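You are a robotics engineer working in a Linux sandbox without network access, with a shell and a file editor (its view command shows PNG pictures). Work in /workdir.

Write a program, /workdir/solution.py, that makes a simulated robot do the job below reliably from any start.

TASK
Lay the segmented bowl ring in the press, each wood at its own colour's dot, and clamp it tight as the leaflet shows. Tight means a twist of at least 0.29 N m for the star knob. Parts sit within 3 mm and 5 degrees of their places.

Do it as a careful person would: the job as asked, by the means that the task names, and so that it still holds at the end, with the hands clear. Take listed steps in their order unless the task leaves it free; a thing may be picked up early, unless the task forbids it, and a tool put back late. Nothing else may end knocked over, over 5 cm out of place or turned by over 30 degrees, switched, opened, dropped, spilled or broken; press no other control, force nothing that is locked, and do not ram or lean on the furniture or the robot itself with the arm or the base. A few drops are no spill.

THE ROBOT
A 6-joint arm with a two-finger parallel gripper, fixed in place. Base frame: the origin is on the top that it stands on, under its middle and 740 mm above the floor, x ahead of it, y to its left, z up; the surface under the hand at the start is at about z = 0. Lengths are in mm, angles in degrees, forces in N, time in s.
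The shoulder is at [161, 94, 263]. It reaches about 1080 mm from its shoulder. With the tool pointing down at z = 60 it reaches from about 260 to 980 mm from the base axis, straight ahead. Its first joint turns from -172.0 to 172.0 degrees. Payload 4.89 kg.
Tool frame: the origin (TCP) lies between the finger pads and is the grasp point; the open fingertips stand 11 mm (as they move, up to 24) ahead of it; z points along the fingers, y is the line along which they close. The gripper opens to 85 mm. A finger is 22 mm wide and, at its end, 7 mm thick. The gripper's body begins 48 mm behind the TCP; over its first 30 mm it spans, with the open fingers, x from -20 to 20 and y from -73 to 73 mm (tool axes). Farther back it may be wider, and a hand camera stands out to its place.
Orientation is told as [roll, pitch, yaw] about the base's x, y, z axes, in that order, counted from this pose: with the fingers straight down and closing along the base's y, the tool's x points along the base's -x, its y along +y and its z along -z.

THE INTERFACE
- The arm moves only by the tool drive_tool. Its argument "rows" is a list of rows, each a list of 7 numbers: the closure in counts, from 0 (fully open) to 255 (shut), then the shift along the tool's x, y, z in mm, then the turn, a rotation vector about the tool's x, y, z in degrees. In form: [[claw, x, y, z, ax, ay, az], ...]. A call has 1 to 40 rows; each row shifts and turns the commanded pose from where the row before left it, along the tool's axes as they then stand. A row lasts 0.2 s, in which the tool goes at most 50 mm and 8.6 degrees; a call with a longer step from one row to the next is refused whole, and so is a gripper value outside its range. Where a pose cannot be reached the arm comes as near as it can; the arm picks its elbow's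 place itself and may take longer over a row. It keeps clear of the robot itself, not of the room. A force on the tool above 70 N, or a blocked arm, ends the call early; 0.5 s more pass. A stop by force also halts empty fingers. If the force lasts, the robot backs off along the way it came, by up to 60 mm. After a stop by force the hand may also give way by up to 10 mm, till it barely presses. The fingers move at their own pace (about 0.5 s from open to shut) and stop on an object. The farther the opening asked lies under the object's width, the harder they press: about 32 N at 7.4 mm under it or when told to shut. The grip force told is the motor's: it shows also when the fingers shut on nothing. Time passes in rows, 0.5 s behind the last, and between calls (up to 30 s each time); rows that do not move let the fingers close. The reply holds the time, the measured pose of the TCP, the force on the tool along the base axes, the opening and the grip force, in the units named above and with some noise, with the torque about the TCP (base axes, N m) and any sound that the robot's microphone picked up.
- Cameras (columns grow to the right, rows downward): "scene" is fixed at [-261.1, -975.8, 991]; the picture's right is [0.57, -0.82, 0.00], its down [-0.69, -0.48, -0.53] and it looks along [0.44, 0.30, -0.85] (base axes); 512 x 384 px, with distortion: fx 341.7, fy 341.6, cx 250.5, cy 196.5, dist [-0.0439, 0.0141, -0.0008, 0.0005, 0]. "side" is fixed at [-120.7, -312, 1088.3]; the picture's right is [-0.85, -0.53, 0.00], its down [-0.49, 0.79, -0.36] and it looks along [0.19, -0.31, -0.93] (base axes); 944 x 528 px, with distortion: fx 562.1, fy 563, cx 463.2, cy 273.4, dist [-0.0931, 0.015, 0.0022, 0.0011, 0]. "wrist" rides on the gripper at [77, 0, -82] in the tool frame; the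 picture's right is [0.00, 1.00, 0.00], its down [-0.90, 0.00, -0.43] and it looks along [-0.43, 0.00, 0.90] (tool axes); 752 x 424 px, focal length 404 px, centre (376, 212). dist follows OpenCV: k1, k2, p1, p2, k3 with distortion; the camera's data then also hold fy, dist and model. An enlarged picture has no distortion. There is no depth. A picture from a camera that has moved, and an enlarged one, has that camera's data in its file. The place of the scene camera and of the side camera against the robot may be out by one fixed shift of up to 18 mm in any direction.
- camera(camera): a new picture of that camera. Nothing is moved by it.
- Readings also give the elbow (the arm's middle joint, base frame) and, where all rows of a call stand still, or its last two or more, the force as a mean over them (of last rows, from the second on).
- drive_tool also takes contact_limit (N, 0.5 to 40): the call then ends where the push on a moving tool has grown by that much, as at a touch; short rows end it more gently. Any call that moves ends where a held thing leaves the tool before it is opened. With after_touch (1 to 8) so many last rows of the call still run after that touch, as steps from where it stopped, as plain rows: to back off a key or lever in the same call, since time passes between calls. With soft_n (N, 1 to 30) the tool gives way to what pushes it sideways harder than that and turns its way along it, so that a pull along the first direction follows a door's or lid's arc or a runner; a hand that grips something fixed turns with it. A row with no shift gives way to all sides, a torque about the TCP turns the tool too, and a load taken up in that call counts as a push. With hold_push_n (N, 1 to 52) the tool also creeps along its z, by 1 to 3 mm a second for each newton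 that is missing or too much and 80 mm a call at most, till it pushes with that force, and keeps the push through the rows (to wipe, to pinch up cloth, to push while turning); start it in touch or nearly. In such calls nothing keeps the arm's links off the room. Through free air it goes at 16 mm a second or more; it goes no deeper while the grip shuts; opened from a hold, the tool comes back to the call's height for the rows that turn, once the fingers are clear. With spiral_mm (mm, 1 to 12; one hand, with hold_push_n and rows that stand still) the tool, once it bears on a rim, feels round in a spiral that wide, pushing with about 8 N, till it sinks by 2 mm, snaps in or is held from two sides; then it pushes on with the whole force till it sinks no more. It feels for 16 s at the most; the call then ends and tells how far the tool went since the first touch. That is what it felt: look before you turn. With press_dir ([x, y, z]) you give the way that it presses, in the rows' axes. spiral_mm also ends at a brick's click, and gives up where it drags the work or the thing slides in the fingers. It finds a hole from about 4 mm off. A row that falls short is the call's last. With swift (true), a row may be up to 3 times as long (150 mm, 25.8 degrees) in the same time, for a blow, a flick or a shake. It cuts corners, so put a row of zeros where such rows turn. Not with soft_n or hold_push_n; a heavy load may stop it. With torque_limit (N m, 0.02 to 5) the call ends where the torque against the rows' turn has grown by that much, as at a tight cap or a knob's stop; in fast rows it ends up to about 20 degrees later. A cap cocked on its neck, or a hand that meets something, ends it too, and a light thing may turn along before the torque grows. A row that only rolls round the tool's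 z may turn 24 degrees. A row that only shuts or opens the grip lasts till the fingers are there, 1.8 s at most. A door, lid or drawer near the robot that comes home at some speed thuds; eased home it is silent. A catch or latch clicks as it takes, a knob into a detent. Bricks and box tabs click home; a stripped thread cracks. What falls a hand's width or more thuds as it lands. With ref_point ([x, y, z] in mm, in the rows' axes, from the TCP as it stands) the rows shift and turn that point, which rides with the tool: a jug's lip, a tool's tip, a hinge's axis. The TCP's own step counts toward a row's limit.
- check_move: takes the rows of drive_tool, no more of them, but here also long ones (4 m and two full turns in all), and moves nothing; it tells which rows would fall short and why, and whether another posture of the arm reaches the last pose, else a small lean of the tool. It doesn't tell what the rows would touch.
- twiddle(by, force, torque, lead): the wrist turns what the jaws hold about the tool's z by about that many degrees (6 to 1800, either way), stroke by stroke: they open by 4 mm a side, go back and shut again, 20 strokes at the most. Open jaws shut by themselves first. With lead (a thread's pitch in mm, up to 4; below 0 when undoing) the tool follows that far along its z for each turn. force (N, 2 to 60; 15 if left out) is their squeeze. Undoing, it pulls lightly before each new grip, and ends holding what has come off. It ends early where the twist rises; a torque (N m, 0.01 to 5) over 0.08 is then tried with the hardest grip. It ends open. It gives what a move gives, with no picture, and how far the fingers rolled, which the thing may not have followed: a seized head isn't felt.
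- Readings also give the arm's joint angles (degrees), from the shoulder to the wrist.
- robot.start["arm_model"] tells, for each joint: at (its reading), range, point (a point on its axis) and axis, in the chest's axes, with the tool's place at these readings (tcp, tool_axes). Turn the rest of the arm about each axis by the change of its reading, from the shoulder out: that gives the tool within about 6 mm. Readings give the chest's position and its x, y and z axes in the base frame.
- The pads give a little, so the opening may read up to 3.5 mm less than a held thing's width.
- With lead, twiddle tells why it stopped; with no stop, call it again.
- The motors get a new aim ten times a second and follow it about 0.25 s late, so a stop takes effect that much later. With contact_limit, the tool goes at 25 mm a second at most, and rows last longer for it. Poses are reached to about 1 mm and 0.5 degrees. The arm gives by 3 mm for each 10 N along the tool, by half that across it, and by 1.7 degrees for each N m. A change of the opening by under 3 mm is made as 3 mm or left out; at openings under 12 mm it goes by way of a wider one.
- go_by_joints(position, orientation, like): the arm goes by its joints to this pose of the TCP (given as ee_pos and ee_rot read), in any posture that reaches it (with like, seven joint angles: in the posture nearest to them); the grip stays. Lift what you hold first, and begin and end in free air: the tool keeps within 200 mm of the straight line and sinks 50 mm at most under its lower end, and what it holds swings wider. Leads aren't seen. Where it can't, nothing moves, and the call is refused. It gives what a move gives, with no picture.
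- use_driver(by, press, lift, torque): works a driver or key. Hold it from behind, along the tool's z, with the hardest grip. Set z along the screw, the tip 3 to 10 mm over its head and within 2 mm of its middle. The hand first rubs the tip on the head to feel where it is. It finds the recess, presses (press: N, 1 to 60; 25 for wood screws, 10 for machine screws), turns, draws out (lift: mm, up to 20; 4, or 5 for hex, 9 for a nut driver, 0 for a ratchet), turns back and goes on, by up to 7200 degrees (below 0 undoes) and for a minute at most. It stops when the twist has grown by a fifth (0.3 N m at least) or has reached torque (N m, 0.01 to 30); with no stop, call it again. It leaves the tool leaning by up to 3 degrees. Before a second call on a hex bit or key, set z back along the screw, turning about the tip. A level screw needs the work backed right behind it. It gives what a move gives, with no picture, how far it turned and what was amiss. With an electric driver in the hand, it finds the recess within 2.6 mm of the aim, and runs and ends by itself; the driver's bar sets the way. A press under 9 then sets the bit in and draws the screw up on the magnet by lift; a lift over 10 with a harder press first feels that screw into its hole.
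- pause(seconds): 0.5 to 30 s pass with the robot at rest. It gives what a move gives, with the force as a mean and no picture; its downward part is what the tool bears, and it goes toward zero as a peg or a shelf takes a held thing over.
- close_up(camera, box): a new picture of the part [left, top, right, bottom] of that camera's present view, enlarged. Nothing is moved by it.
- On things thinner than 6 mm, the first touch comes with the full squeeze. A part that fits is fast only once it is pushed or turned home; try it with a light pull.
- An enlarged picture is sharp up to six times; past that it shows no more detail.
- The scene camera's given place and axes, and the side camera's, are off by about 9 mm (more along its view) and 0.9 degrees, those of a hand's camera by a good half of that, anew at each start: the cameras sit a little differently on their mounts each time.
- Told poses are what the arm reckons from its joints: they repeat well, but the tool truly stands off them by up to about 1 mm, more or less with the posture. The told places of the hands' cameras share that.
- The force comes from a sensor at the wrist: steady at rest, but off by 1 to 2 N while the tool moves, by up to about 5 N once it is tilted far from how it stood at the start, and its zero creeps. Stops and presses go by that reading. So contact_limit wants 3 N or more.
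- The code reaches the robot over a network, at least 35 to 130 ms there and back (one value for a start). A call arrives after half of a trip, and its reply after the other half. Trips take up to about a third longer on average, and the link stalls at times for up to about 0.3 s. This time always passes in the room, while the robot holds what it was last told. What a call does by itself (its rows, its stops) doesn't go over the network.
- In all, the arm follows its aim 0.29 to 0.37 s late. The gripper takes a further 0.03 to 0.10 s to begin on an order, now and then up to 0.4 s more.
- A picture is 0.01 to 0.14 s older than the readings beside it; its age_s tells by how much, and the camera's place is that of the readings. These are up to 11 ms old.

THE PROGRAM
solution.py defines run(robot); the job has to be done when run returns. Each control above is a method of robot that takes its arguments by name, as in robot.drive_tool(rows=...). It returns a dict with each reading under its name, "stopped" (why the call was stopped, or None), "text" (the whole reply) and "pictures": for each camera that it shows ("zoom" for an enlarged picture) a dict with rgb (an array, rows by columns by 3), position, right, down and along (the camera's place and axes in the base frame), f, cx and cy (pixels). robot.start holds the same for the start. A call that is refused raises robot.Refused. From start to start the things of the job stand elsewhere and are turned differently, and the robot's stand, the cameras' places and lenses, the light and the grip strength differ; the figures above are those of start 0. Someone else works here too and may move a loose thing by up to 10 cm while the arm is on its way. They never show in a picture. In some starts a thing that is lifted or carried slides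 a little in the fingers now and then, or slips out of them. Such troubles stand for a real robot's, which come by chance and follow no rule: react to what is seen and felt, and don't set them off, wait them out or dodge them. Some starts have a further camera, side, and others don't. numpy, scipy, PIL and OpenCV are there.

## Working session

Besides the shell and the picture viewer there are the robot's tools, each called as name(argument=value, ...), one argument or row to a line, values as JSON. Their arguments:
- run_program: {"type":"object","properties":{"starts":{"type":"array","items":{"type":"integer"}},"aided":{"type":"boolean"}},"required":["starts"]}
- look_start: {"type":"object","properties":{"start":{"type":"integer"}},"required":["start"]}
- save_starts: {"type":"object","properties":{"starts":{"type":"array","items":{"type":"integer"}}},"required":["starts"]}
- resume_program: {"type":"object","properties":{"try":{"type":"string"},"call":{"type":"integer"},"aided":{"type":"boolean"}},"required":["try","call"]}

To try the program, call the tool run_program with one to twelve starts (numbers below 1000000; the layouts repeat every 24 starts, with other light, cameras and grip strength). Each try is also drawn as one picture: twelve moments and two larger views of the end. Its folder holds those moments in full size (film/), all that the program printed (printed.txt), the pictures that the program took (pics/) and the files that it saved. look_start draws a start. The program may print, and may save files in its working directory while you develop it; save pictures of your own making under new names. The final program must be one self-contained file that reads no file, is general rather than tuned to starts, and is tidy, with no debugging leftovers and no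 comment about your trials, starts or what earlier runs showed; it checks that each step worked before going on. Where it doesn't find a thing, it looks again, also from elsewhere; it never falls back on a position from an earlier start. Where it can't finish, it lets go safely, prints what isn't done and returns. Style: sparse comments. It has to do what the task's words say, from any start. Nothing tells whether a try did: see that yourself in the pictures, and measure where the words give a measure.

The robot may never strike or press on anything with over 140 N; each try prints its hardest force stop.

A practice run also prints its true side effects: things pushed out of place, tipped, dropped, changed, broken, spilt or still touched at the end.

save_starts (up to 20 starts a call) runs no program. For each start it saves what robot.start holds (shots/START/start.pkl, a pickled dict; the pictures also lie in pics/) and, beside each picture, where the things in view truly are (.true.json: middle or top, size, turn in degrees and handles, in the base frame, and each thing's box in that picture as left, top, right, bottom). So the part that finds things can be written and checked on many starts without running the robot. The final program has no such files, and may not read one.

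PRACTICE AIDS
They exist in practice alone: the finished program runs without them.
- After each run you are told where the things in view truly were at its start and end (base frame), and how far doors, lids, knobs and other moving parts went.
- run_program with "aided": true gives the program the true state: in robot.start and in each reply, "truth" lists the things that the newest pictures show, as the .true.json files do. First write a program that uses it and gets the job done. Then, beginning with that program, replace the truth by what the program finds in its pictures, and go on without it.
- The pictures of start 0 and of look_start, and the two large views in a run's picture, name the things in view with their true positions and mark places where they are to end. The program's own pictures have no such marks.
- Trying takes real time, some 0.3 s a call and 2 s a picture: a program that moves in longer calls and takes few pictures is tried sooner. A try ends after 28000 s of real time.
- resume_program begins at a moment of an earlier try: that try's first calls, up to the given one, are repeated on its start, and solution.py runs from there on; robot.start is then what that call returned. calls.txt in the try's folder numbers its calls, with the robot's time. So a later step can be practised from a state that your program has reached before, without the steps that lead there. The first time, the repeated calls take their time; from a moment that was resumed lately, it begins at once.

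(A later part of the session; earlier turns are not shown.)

run_program(
  starts=[308,309,310,311,312,313,314,315,316,317,318,319],
)

```text
start 308: the program ran to its end; ended at 691 s after 464 calls; force stops 0; side effects: none; picture: runs/036_start308/film.png
truly, at the start (base frame, mm): maple segment middle [769.0, -443.0, 11.0], turned 100.0 degrees; walnut segment middle [613.0, -571.0, 11.0], turned 120.0 degrees; maple segment middle [900.0, -365.0, 11.0], turned -167.0 degrees; padauk segment middle [893.0, -276.0, 11.0], turned -89.0 degrees; maple segment middle [834.0, -326.0, 11.0], turned 31.0 degrees; walnut segment middle [895.0, -570.0, 11.0], turned 10.0 degrees; maple segment middle [901.0, -439.0, 11.0], turned 47.0 degrees; padauk segment middle [684.0, -483.0, 11.0], turned 107.0 degrees; maple segment middle [754.0, -367.0, 11.0], turned -17.0 degrees; walnut segment middle [740.0, -551.0, 11.0], turned -15.0 degrees; maple segment middle [876.0, -491.0, 11.0], turned 108.0 degrees; padauk segment middle [1025.0, -406.0, 11.0], turned 115.0 degrees; pressure disc middle [370.0, -47.0, 16.0], turned 132.0 degrees; steel collar middle [487.0, -132.0, 5.0], turned 115.0 degrees; star knob middle [587.0, -25.0, 12.0], turned -59.0 degrees; green pencil middle [413.0, 179.0, 86.0], turned 135.0 degrees
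truly, at the end (base frame, mm): maple segment middle [613.0, -188.0, 29.0], turned 135.0 degrees; walnut segment middle [613.0, -293.0, 29.0], turned -135.0 degrees; maple segment middle [594.0, -260.0, 29.0], turned -165.0 degrees; padauk segment middle [684.0, -311.0, 29.0], turned -75.0 degrees; maple segment middle [735.0, -222.0, 29.0], turned 15.0 degrees; walnut segment middle [646.0, -170.0, 29.0], turned 105.0 degrees; maple segment middle [647.0, -311.0, 29.0], turned -105.0 degrees; padauk segment middle [594.0, -222.0, 29.0], turned 166.0 degrees; maple segment middle [717.0, -292.0, 29.0], turned -45.0 degrees; walnut segment middle [735.0, -259.0, 29.0], turned -15.0 degrees; maple segment middle [684.0, -171.0, 29.0], turned 75.0 degrees; padauk segment middle [717.0, -189.0, 29.0], turned 45.0 degrees; pressure disc middle [665.0, -240.0, 56.0], turned 132.0 degrees; steel collar middle [664.0, -240.0, 77.0], turned 115.0 degrees; star knob middle [665.0, -240.0, 94.0], turned -124.0 degrees; segment press leaflet middle [890.0, -41.0, 133.0], turned -44.0 degrees
padauk: the part wasn't gripped

start 309: the program ran to its end; ended at 690 s after 456 calls; force stops 0; side effects: none; picture: runs/036_start309/film.png
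truly, at the start (base frame, mm): maple segment middle [243.0, -790.0, 11.0], turned -4.0 degrees; walnut segment middle [143.0, -806.0, 11.0], turned -45.0 degrees; maple segment middle [376.0, -830.0, 11.0], turned -171.0 degrees; padauk segment middle [404.0, -722.0, 11.0], turned -1.0 degrees; maple segment middle [306.0, -734.0, 11.0], turned -5.0 degrees; walnut segment middle [256.0, -898.0, 11.0], turned -107.0 degrees; maple segment middle [357.0, -763.0, 11.0], turned 0.0 degrees; padauk segment middle [149.0, -733.0, 11.0], turned -71.0 degrees; maple segment middle [231.0, -706.0, 11.0], turned 16.0 degrees; walnut segment middle [155.0, -962.0, 11.0], turned 153.0 degrees; maple segment middle [334.0, -983.0, 11.0], turned -99.0 degrees; padauk segment middle [329.0, -891.0, 11.0], turned 0.0 degrees; pressure disc middle [398.0, -277.0, 16.0], turned 69.0 degrees; steel collar middle [29.0, -578.0, 5.0], turned -161.0 degrees; star knob middle [202.0, -296.0, 12.0], turned -18.0 degrees; turned pen middle [220.0, -66.0, 79.0], turned 90.0 degrees
truly, at the end (base frame, mm): maple segment middle [300.0, -467.0, 29.0], turned 91.0 degrees; walnut segment middle [337.0, -603.0, 29.0], turned -60.0 degrees; maple segment middle [238.0, -577.0, 29.0], turned -150.0 degrees; padauk segment middle [373.0, -540.0, 29.0], turned 0.0 degrees; maple segment middle [363.0, -576.0, 29.0], turned -30.0 degrees; walnut segment middle [227.0, -540.0, 29.0], turned -180.0 degrees; maple segment middle [300.0, -613.0, 29.0], turned -90.0 degrees; padauk segment middle [264.0, -603.0, 29.0], turned -120.0 degrees; maple segment middle [363.0, -503.0, 29.0], turned 30.0 degrees; walnut segment middle [337.0, -476.0, 29.0], turned 60.0 degrees; maple segment middle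 [237.0, -504.0, 29.0], turned 151.0 degrees; padauk segment middle [264.0, -477.0, 29.0], turned 120.0 degrees; pressure disc middle [301.0, -540.0, 56.0], turned 39.0 degrees; steel collar middle [300.0, -541.0, 77.0], turned -132.0 degrees; star knob middle [300.0, -540.0, 94.0], turned -39.0 degrees; segment press leaflet middle [550.0, -634.0, 133.0], turned -92.0 degrees
padauk: the part wasn't gripped
padauk: the part slipped out

start 310: the program ran to its end; ended at 619 s after 407 calls; force stops 0; side effects: none; picture: runs/036_start310/film.png
truly, at the start (base frame, mm): maple segment middle [222.0, -830.0, 11.0], turned -48.0 degrees; walnut segment middle [90.0, -838.0, 11.0], turned -84.0 degrees; maple segment middle [362.0, -840.0, 11.0], turned -10.0 degrees; padauk segment middle [340.0, -776.0, 11.0], turned -7.0 degrees; maple segment middle [288.0, -771.0, 11.0], turned -13.0 degrees; walnut segment middle [176.0, -903.0, 11.0], turned 11.0 degrees; maple segment middle [310.0, -858.0, 11.0], turned 5.0 degrees; padauk segment middle [85.0, -718.0, 11.0], turned -42.0 degrees; maple segment middle [192.0, -756.0, 11.0], turned 168.0 degrees; walnut segment middle [17.0, -834.0, 11.0], turned -40.0 degrees; maple segment middle [413.0, -924.0, 11.0], turned 27.0 degrees; padauk segment middle [283.0, -923.0, 11.0], turned -19.0 degrees; pressure disc middle [298.0, -355.0, 16.0], turned -176.0 degrees; steel collar middle [74.0, -421.0, 5.0], turned -96.0 degrees; star knob middle [167.0, -234.0, 12.0], turned -29.0 degrees; segment press leaflet middle [532.0, -603.0, 133.0], turned -85.0 degrees
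truly, at the end (base frame, mm): maple segment middle [250.0, -663.0, 29.0], turned -90.0 degrees; walnut segment middle [287.0, -653.0, 29.0], turned -60.0 degrees; maple segment middle [250.0, -517.0, 29.0], turned 90.0 degrees; padauk segment middle [323.0, -590.0, 29.0], turned 0.0 degrees; maple segment middle [313.0, -626.0, 29.0], turned -29.0 degrees; walnut segment middle [286.0, -527.0, 29.0], turned 60.0 degrees; maple segment middle [313.0, -553.0, 29.0], turned 30.0 degrees; padauk segment middle [214.0, -653.0, 29.0], turned -120.0 degrees; maple segment middle [187.0, -626.0, 29.0], turned -150.0 degrees; walnut segment middle [177.0, -590.0, 29.0], turned 180.0 degrees; maple segment middle [186.0, -554.0, 29.0], turned 150.0 degrees; padauk segment middle [214.0, -527.0, 29.0], turned 120.0 degrees; pressure disc middle [250.0, -590.0, 56.0], turned -177.0 degrees; steel collar middle [250.0, -590.0, 77.0], turned -66.0 degrees; star knob middle [250.0, -590.0, 94.0], turned -66.0 degrees; segment press leaflet middle [532.0, -603.0, 133.0], turned -85.0 degrees

start 311: the program ran to its end; ended at 694 s after 457 calls; force stops 0; side effects: none; picture: runs/036_start311/film.png
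truly, at the start (base frame, mm): maple segment middle [206.0, -771.0, 11.0], turned -15.0 degrees; walnut segment middle [-33.0, -679.0, 11.0], turned 52.0 degrees; maple segment middle [357.0, -835.0, 11.0], turned 146.0 degrees; padauk segment middle [382.0, -690.0, 11.0], turned 73.0 degrees; maple segment middle [317.0, -714.0, 11.0], turned -2.0 degrees; walnut segment middle [284.0, -964.0, 11.0], turned 6.0 degrees; maple segment middle [280.0, -787.0, 11.0], turned 13.0 degrees; padauk segment middle [7.0, -610.0, 11.0], turned -59.0 degrees; maple segment middle [146.0, -706.0, 11.0], turned 46.0 degrees; walnut segment middle [138.0, -778.0, 11.0], turned -120.0 degrees; maple segment middle [194.0, -986.0, 11.0], turned 118.0 degrees; padauk segment middle [278.0, -873.0, 11.0], turned -6.0 degrees; pressure disc middle [275.0, -205.0, 16.0], turned -13.0 degrees; steel collar middle [170.0, -364.0, 5.0], turned -132.0 degrees; star knob middle [15.0, -441.0, 12.0], turned 21.0 degrees
truly, at the end (base frame, mm): maple segment middle [250.0, -613.0, 29.0], turned -90.0 degrees; walnut segment middle [286.0, -476.0, 29.0], turned 61.0 degrees; maple segment middle [187.0, -504.0, 29.0], turned 150.0 degrees; padauk segment middle [323.0, -540.0, 29.0], turned 0.0 degrees; maple segment middle [313.0, -576.0, 29.0], turned -30.0 degrees; walnut segment middle [177.0, -540.0, 29.0], turned -180.0 degrees; maple segment middle [313.0, -504.0, 29.0], turned 30.0 degrees; padauk segment middle [213.0, -477.0, 29.0], turned 120.0 degrees; maple segment middle [250.0, -467.0, 29.0], turned 90.0 degrees; walnut segment middle [287.0, -603.0, 29.0], turned -60.0 degrees; maple segment middle [186.0, -576.0, 29.0], turned -150.0 degrees; padauk segment middle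 [214.0, -603.0, 29.0], turned -120.0 degrees; pressure disc middle [250.0, -540.0, 56.0], turned -13.0 degrees; steel collar middle [250.0, -540.0, 77.0], turned -133.0 degrees; star knob middle [250.0, -540.0, 94.0], turned 14.0 degrees; segment press leaflet middle [518.0, -444.0, 133.0], turned -88.0 degrees
padauk: the part wasn't gripped

start 312: the program ran to its end; ended at 693 s after 449 calls; force stops 0; side effects: none; picture: runs/036_start312/film.png
truly, at the start (base frame, mm): maple segment middle [205.0, -798.0, 11.0], turned 91.0 degrees; walnut segment middle [71.0, -793.0, 11.0], turned 58.0 degrees; maple segment middle [336.0, -869.0, 11.0], turned -129.0 degrees; padauk segment middle [398.0, -715.0, 11.0], turned 105.0 degrees; maple segment middle [271.0, -719.0, 11.0], turned -178.0 degrees; walnut segment middle [284.0, -807.0, 11.0], turned 71.0 degrees; maple segment middle [389.0, -798.0, 11.0], turned -158.0 degrees; padauk segment middle [87.0, -716.0, 11.0], turned -65.0 degrees; maple segment middle [184.0, -731.0, 11.0], turned -90.0 degrees; walnut segment middle [29.0, -858.0, 11.0], turned -34.0 degrees; maple segment middle [473.0, -935.0, 11.0], turned -59.0 degrees; padauk segment middle [200.0, -970.0, 11.0], turned -156.0 degrees; pressure disc middle [322.0, -314.0, 16.0], turned 84.0 degrees; steel collar middle [45.0, -597.0, 5.0], turned 79.0 degrees; star knob middle [109.0, -242.0, 12.0], turned -113.0 degrees
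truly, at the end (base frame, mm): maple segment middle [250.0, -467.0, 29.0], turned 90.0 degrees; walnut segment middle [177.0, -540.0, 29.0], turned -180.0 degrees; maple segment middle [313.0, -577.0, 29.0], turned -30.0 degrees; padauk segment middle [214.0, -477.0, 29.0], turned 120.0 degrees; maple segment middle [187.0, -576.0, 29.0], turned -150.0 degrees; walnut segment middle [287.0, -476.0, 29.0], turned 60.0 degrees; maple segment middle [187.0, -503.0, 29.0], turned 150.0 degrees; padauk segment middle [214.0, -603.0, 29.0], turned -120.0 degrees; maple segment middle [250.0, -613.0, 29.0], turned -90.0 degrees; walnut segment middle [286.0, -603.0, 29.0], turned -60.0 degrees; maple segment middle [313.0, -504.0, 29.0], turned 30.0 degrees; padauk segment middle [323.0, -541.0, 29.0], turned 0.0 degrees; pressure disc middle [251.0, -540.0, 56.0], turned 53.0 degrees; steel collar middle [250.0, -540.0, 77.0], turned 109.0 degrees; star knob middle [250.0, -540.0, 94.0], turned -126.0 degrees; segment press leaflet middle [548.0, -633.0, 133.0], turned -91.0 degrees
disc: the part wasn't gripped

start 313: the program ran to its end; ended at 677 s after 449 calls; force stops 0; side effects: none; picture: runs/036_start313/film.png
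truly, at the start (base frame, mm): maple segment middle [276.0, -713.0, 11.0], turned 13.0 degrees; walnut segment middle [184.0, -708.0, 11.0], turned -157.0 degrees; maple segment middle [349.0, -798.0, 11.0], turned 91.0 degrees; padauk segment middle [365.0, -635.0, 11.0], turned 115.0 degrees; maple segment middle [306.0, -579.0, 11.0], turned 80.0 degrees; walnut segment middle [282.0, -783.0, 11.0], turned -180.0 degrees; maple segment middle [385.0, -697.0, 11.0], turned 21.0 degrees; padauk segment middle [131.0, -514.0, 11.0], turned 92.0 degrees; maple segment middle [176.0, -599.0, 11.0], turned 39.0 degrees; walnut segment middle [272.0, -897.0, 11.0], turned 165.0 degrees; maple segment middle [525.0, -801.0, 11.0], turned 31.0 degrees; padauk segment middle [223.0, -790.0, 11.0], turned -18.0 degrees; pressure disc middle [375.0, -115.0, 16.0], turned 76.0 degrees; steel collar middle [123.0, -425.0, 5.0], turned -56.0 degrees; star knob middle [72.0, -274.0, 12.0], turned -127.0 degrees
truly, at the end (base frame, mm): maple segment middle [363.0, -477.0, 29.0], turned -30.0 degrees; walnut segment middle [336.0, -503.0, 29.0], turned -60.0 degrees; maple segment middle [237.0, -403.0, 29.0], turned 150.0 degrees; padauk segment middle [373.0, -440.0, 29.0], turned 0.0 degrees; maple segment middle [237.0, -476.0, 29.0], turned -150.0 degrees; walnut segment middle [227.0, -439.0, 29.0], turned 180.0 degrees; maple segment middle [363.0, -404.0, 29.0], turned 30.0 degrees; padauk segment middle [263.0, -377.0, 29.0], turned 120.0 degrees; maple segment middle [300.0, -367.0, 29.0], turned 90.0 degrees; walnut segment middle [336.0, -377.0, 29.0], turned 60.0 degrees; maple segment middle [299.0, -513.0, 29.0], turned -90.0 degrees; padauk segment middle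 [263.0, -503.0, 29.0], turned -120.0 degrees; pressure disc middle [300.0, -440.0, 56.0], turned 46.0 degrees; steel collar middle [300.0, -441.0, 77.0], turned -27.0 degrees; star knob middle [300.0, -440.0, 94.0], turned -128.0 degrees; segment press leaflet middle [591.0, -440.0, 133.0], turned -90.0 degrees
padauk: the part wasn't gripped

start 314: the program ran to its end; ended at 682 s after 443 calls; force stops 0; side effects: none; picture: runs/036_start314/film.png
truly, at the start (base frame, mm): maple segment middle [164.0, -867.0, 11.0], turned -19.0 degrees; walnut segment middle [49.0, -764.0, 11.0], turned 77.0 degrees; maple segment middle [416.0, -857.0, 11.0], turned 166.0 degrees; padauk segment middle [388.0, -769.0, 11.0], turned -64.0 degrees; maple segment middle [267.0, -776.0, 11.0], turned -123.0 degrees; walnut segment middle [253.0, -964.0, 11.0], turned -29.0 degrees; maple segment middle [259.0, -855.0, 11.0], turned 11.0 degrees; padauk segment middle [47.0, -698.0, 11.0], turned 38.0 degrees; maple segment middle [205.0, -783.0, 11.0], turned 4.0 degrees; walnut segment middle [183.0, -988.0, 11.0], turned 107.0 degrees; maple segment middle [350.0, -835.0, 11.0], turned 91.0 degrees; padauk segment middle [314.0, -941.0, 11.0], turned -25.0 degrees; pressure disc middle [297.0, -256.0, 16.0], turned 95.0 degrees; steel collar middle [47.0, -520.0, 5.0], turned -57.0 degrees; star knob middle [77.0, -447.0, 12.0], turned -119.0 degrees; pen holder leaflet middle [541.0, 170.0, 133.0], turned -90.0 degrees
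truly, at the end (base frame, mm): maple segment middle [187.0, -627.0, 29.0], turned -150.0 degrees; walnut segment middle [177.0, -590.0, 29.0], turned -180.0 degrees; maple segment middle [187.0, -554.0, 29.0], turned 150.0 degrees; padauk segment middle [214.0, -654.0, 29.0], turned -120.0 degrees; maple segment middle [251.0, -663.0, 29.0], turned -90.0 degrees; walnut segment middle [287.0, -653.0, 29.0], turned -60.0 degrees; maple segment middle [313.0, -554.0, 29.0], turned 30.0 degrees; padauk segment middle [214.0, -527.0, 29.0], turned 120.0 degrees; maple segment middle [313.0, -627.0, 29.0], turned -30.0 degrees; walnut segment middle [287.0, -527.0, 29.0], turned 60.0 degrees; maple segment middle [251.0, -517.0, 29.0], turned 91.0 degrees; padauk segment middle [323.0, -590.0, 29.0], turned 0.0 degrees; pressure disc middle [251.0, -590.0, 56.0], turned 95.0 degrees; steel collar middle [250.0, -591.0, 77.0], turned -28.0 degrees; star knob middle [250.0, -590.0, 94.0], turned -129.0 degrees; segment press leaflet middle [541.0, -590.0, 133.0], turned -90.0 degrees

start 315: the program ran to its end; ended at 649 s after 459 calls; force stops 0; side effects: none; picture: runs/036_start315/film.png
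truly, at the start (base frame, mm): maple segment middle [268.0, -740.0, 11.0], turned 69.0 degrees; walnut segment middle [178.0, -739.0, 11.0], turned 17.0 degrees; maple segment middle [423.0, -801.0, 11.0], turned 54.0 degrees; padauk segment middle [386.0, -740.0, 11.0], turned -75.0 degrees; maple segment middle [327.0, -725.0, 11.0], turned -5.0 degrees; walnut segment middle [133.0, -840.0, 11.0], turned -23.0 degrees; maple segment middle [321.0, -805.0, 11.0], turned -171.0 degrees; padauk segment middle [137.0, -673.0, 11.0], turned 41.0 degrees; maple segment middle [273.0, -685.0, 11.0], turned 93.0 degrees; walnut segment middle [190.0, -860.0, 11.0], turned -5.0 degrees; maple segment middle [529.0, -859.0, 11.0], turned -136.0 degrees; padauk segment middle [317.0, -927.0, 11.0], turned -18.0 degrees; pressure disc middle [273.0, -267.0, 16.0], turned 168.0 degrees; steel collar middle [102.0, -423.0, 5.0], turned 115.0 degrees; star knob middle [18.0, -397.0, 12.0], turned 100.0 degrees; segment press leaflet middle [591.0, -498.0, 133.0], turned -89.0 degrees
truly, at the end (base frame, mm): maple segment middle [300.0, -467.0, 29.0], turned 90.0 degrees; walnut segment middle [336.0, -477.0, 29.0], turned 60.0 degrees; maple segment middle [363.0, -503.0, 29.0], turned 30.0 degrees; padauk segment middle [264.0, -603.0, 29.0], turned -120.0 degrees; maple segment middle [363.0, -576.0, 29.0], turned -30.0 degrees; walnut segment middle [337.0, -603.0, 29.0], turned -60.0 degrees; maple segment middle [237.0, -577.0, 29.0], turned -150.0 degrees; padauk segment middle [263.0, -477.0, 29.0], turned 120.0 degrees; maple segment middle [237.0, -504.0, 29.0], turned 150.0 degrees; walnut segment middle [227.0, -540.0, 29.0], turned -180.0 degrees; maple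 segment middle [300.0, -613.0, 29.0], turned -90.0 degrees; padauk segment middle [373.0, -540.0, 29.0], turned 0.0 degrees; pressure disc middle [300.0, -540.0, 56.0], turned 168.0 degrees; steel collar middle [300.0, -540.0, 77.0], turned 146.0 degrees; star knob middle [300.0, -540.0, 94.0], turned 108.0 degrees; segment press leaflet middle [591.0, -498.0, 133.0], turned -89.0 degrees

start 316: the program ran to its end; ended at 621 s after 415 calls; force stops 0; side effects: none; picture: runs/036_start316/film.png
truly, at the start (base frame, mm): maple segment middle [235.0, -827.0, 11.0], turned 178.0 degrees; walnut segment middle [162.0, -850.0, 11.0], turned 32.0 degrees; maple segment middle [452.0, -736.0, 11.0], turned -24.0 degrees; padauk segment middle [389.0, -734.0, 11.0], turned -55.0 degrees; maple segment middle [317.0, -714.0, 11.0], turned -1.0 degrees; walnut segment middle [290.0, -993.0, 11.0], turned -166.0 degrees; maple segment middle [335.0, -826.0, 11.0], turned 32.0 degrees; padauk segment middle [69.0, -662.0, 11.0], turned 36.0 degrees; maple segment middle [134.0, -687.0, 11.0], turned -133.0 degrees; walnut segment middle [80.0, -886.0, 11.0], turned 126.0 degrees; maple segment middle [464.0, -906.0, 11.0], turned -115.0 degrees; padauk segment middle [359.0, -907.0, 11.0], turned 89.0 degrees; pressure disc middle [360.0, -306.0, 16.0], turned -164.0 degrees; steel collar middle [456.0, -585.0, 5.0], turned 175.0 degrees; star knob middle [186.0, -351.0, 12.0], turned 86.0 degrees; segment press leaflet middle [591.0, -540.0, 133.0], turned -90.0 degrees
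truly, at the end (base frame, mm): maple segment middle [238.0, -503.0, 29.0], turned 150.0 degrees; walnut segment middle [337.0, -476.0, 29.0], turned 60.0 degrees; maple segment middle [364.0, -576.0, 29.0], turned -30.0 degrees; padauk segment middle [264.0, -603.0, 29.0], turned -120.0 degrees; maple segment middle [363.0, -503.0, 29.0], turned 30.0 degrees; walnut segment middle [337.0, -603.0, 29.0], turned -60.0 degrees; maple segment middle [300.0, -612.0, 29.0], turned -90.0 degrees; padauk segment middle [264.0, -477.0, 29.0], turned 120.0 degrees; maple segment middle [237.0, -577.0, 29.0], turned -151.0 degrees; walnut segment middle [228.0, -540.0, 29.0], turned 179.0 degrees; maple segment middle [301.0, -467.0, 29.0], turned 90.0 degrees; padauk segment middle [373.0, -539.0, 29.0], turned 0.0 degrees; pressure disc middle [301.0, -540.0, 56.0], turned 165.0 degrees; steel collar middle [301.0, -540.0, 77.0], turned 175.0 degrees; star knob middle [300.0, -540.0, 94.0], turned 49.0 degrees; segment press leaflet middle [591.0, -540.0, 133.0], turned -90.0 degrees

start 317: the program ran to its end; ended at 652 s after 436 calls; force stops 0; side effects: none; picture: runs/036_start317/film.png
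truly, at the start (base frame, mm): maple segment middle [388.0, -760.0, 11.0], turned 33.0 degrees; walnut segment middle [120.0, -766.0, 11.0], turned -95.0 degrees; maple segment middle [461.0, -741.0, 11.0], turned 41.0 degrees; padauk segment middle [426.0, -648.0, 11.0], turned -125.0 degrees; maple segment middle [295.0, -673.0, 11.0], turned 6.0 degrees; walnut segment middle [280.0, -936.0, 11.0], turned -127.0 degrees; maple segment middle [295.0, -789.0, 11.0], turned 22.0 degrees; padauk segment middle [118.0, -608.0, 11.0], turned -37.0 degrees; maple segment middle [236.0, -712.0, 11.0], turned 111.0 degrees; walnut segment middle [234.0, -840.0, 11.0], turned -153.0 degrees; maple segment middle [571.0, -878.0, 11.0], turned 90.0 degrees; padauk segment middle [377.0, -862.0, 11.0], turned -122.0 degrees; pressure disc middle [373.0, -246.0, 16.0], turned -17.0 degrees; steel collar middle [134.0, -434.0, 5.0], turned 174.0 degrees; star knob middle [150.0, -251.0, 12.0], turned -69.0 degrees
truly, at the end (base frame, mm): maple segment middle [300.0, -417.0, 29.0], turned 90.0 degrees; walnut segment middle [336.0, -553.0, 29.0], turned -60.0 degrees; maple segment middle [363.0, -454.0, 29.0], turned 30.0 degrees; padauk segment middle [263.0, -554.0, 29.0], turned -120.0 degrees; maple segment middle [363.0, -527.0, 29.0], turned -30.0 degrees; walnut segment middle [336.0, -427.0, 29.0], turned 60.0 degrees; maple segment middle [300.0, -563.0, 29.0], turned -90.0 degrees; padauk segment middle [373.0, -491.0, 29.0], turned 0.0 degrees; maple segment middle [236.0, -454.0, 29.0], turned 150.0 degrees; walnut segment middle [227.0, -490.0, 29.0], turned -180.0 degrees; maple segment middle [237.0, -526.0, 29.0], turned -150.0 degrees; padauk segment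 middle [263.0, -427.0, 29.0], turned 120.0 degrees; pressure disc middle [300.0, -491.0, 56.0], turned -47.0 degrees; steel collar middle [300.0, -490.0, 77.0], turned -155.0 degrees; star knob middle [300.0, -490.0, 94.0], turned -67.0 degrees; segment press leaflet middle [596.0, -483.0, 133.0], turned -90.0 degrees

start 318: the program ran to its end; ended at 704 s after 450 calls; force stops 0; side effects: none; picture: runs/036_start318/film.png
truly, at the start (base frame, mm): maple segment middle [142.0, -682.0, 11.0], turned 61.0 degrees; walnut segment middle [42.0, -673.0, 11.0], turned -149.0 degrees; maple segment middle [401.0, -782.0, 11.0], turned 162.0 degrees; padauk segment middle [415.0, -672.0, 11.0], turned 150.0 degrees; maple segment middle [315.0, -658.0, 11.0], turned 179.0 degrees; walnut segment middle [180.0, -929.0, 11.0], turned 157.0 degrees; maple segment middle [305.0, -776.0, 11.0], turned 16.0 degrees; padauk segment middle [207.0, -789.0, 11.0], turned 77.0 degrees; maple segment middle [216.0, -708.0, 11.0], turned 11.0 degrees; walnut segment middle [118.0, -777.0, 11.0], turned -128.0 degrees; maple segment middle [435.0, -886.0, 11.0], turned 146.0 degrees; padauk segment middle [319.0, -848.0, 11.0], turned 114.0 degrees; pressure disc middle [333.0, -182.0, 16.0], turned -179.0 degrees; steel collar middle [182.0, -231.0, 5.0], turned 90.0 degrees; star knob middle [298.0, -317.0, 12.0], turned 163.0 degrees
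truly, at the end (base frame, mm): maple segment middle [300.0, -417.0, 29.0], turned 90.0 degrees; walnut segment middle [228.0, -490.0, 29.0], turned -180.0 degrees; maple segment middle [237.0, -454.0, 29.0], turned 150.0 degrees; padauk segment middle [264.0, -427.0, 29.0], turned 120.0 degrees; maple segment middle [237.0, -527.0, 29.0], turned -150.0 degrees; walnut segment middle [337.0, -427.0, 29.0], turned 60.0 degrees; maple segment middle [364.0, -526.0, 29.0], turned -30.0 degrees; padauk segment middle [373.0, -490.0, 29.0], turned 0.0 degrees; maple segment middle [364.0, -453.0, 29.0], turned 30.0 degrees; walnut segment middle [336.0, -553.0, 29.0], turned -60.0 degrees; maple segment middle [300.0, -563.0, 29.0], turned -90.0 degrees; padauk segment middle [264.0, -553.0, 29.0], turned -120.0 degrees; pressure disc middle [300.0, -490.0, 56.0], turned 134.0 degrees; steel collar middle [300.0, -490.0, 77.0], turned 119.0 degrees; star knob middle [300.0, -490.0, 94.0], turned 111.0 degrees; segment press leaflet middle [573.0, -593.0, 133.0], turned -97.0 degrees
disc: the part slipped out
disc: the part slipped out

start 319: the program ran to its end; ended at 655 s after 439 calls; force stops 0; side effects: none; picture: runs/036_start319/film.png
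truly, at the start (base frame, mm): maple segment middle [213.0, -785.0, 11.0], turned 5.0 degrees; walnut segment middle [154.0, -828.0, 11.0], turned 126.0 degrees; maple segment middle [429.0, -776.0, 11.0], turned 32.0 degrees; padauk segment middle [338.0, -726.0, 11.0], turned -40.0 degrees; maple segment middle [274.0, -745.0, 11.0], turned 49.0 degrees; walnut segment middle [115.0, -934.0, 11.0], turned -128.0 degrees; maple segment middle [318.0, -818.0, 11.0], turned -149.0 degrees; padauk segment middle [92.0, -725.0, 11.0], turned -73.0 degrees; maple segment middle [56.0, -572.0, 11.0], turned -169.0 degrees; walnut segment middle [31.0, -742.0, 11.0], turned -170.0 degrees; maple segment middle [321.0, -916.0, 11.0], turned 107.0 degrees; padauk segment middle [253.0, -893.0, 11.0], turned 3.0 degrees; pressure disc middle [272.0, -213.0, 16.0], turned -158.0 degrees; steel collar middle [42.0, -493.0, 5.0], turned 15.0 degrees; star knob middle [123.0, -272.0, 12.0], turned 83.0 degrees
truly, at the end (base frame, mm): maple segment middle [313.0, -577.0, 29.0], turned -30.0 degrees; walnut segment middle [287.0, -477.0, 29.0], turned 60.0 degrees; maple segment middle [251.0, -467.0, 29.0], turned 90.0 degrees; padauk segment middle [324.0, -540.0, 29.0], turned 0.0 degrees; maple segment middle [314.0, -504.0, 29.0], turned 30.0 degrees; walnut segment middle [287.0, -603.0, 29.0], turned -60.0 degrees; maple segment middle [251.0, -613.0, 29.0], turned -90.0 degrees; padauk segment middle [214.0, -603.0, 29.0], turned -120.0 degrees; maple segment middle [187.0, -577.0, 29.0], turned -150.0 degrees; walnut segment middle [178.0, -540.0, 29.0], turned -180.0 degrees; maple segment middle [187.0, -504.0, 29.0], turned 150.0 degrees; padauk segment middle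 [214.0, -476.0, 29.0], turned 120.0 degrees; pressure disc middle [251.0, -540.0, 56.0], turned -158.0 degrees; steel collar middle [250.0, -540.0, 77.0], turned 45.0 degrees; star knob middle [250.0, -540.0, 94.0], turned 82.0 degrees; segment press leaflet middle [520.0, -499.0, 133.0], turned -89.0 degrees
padauk: the part wasn't gripped
```

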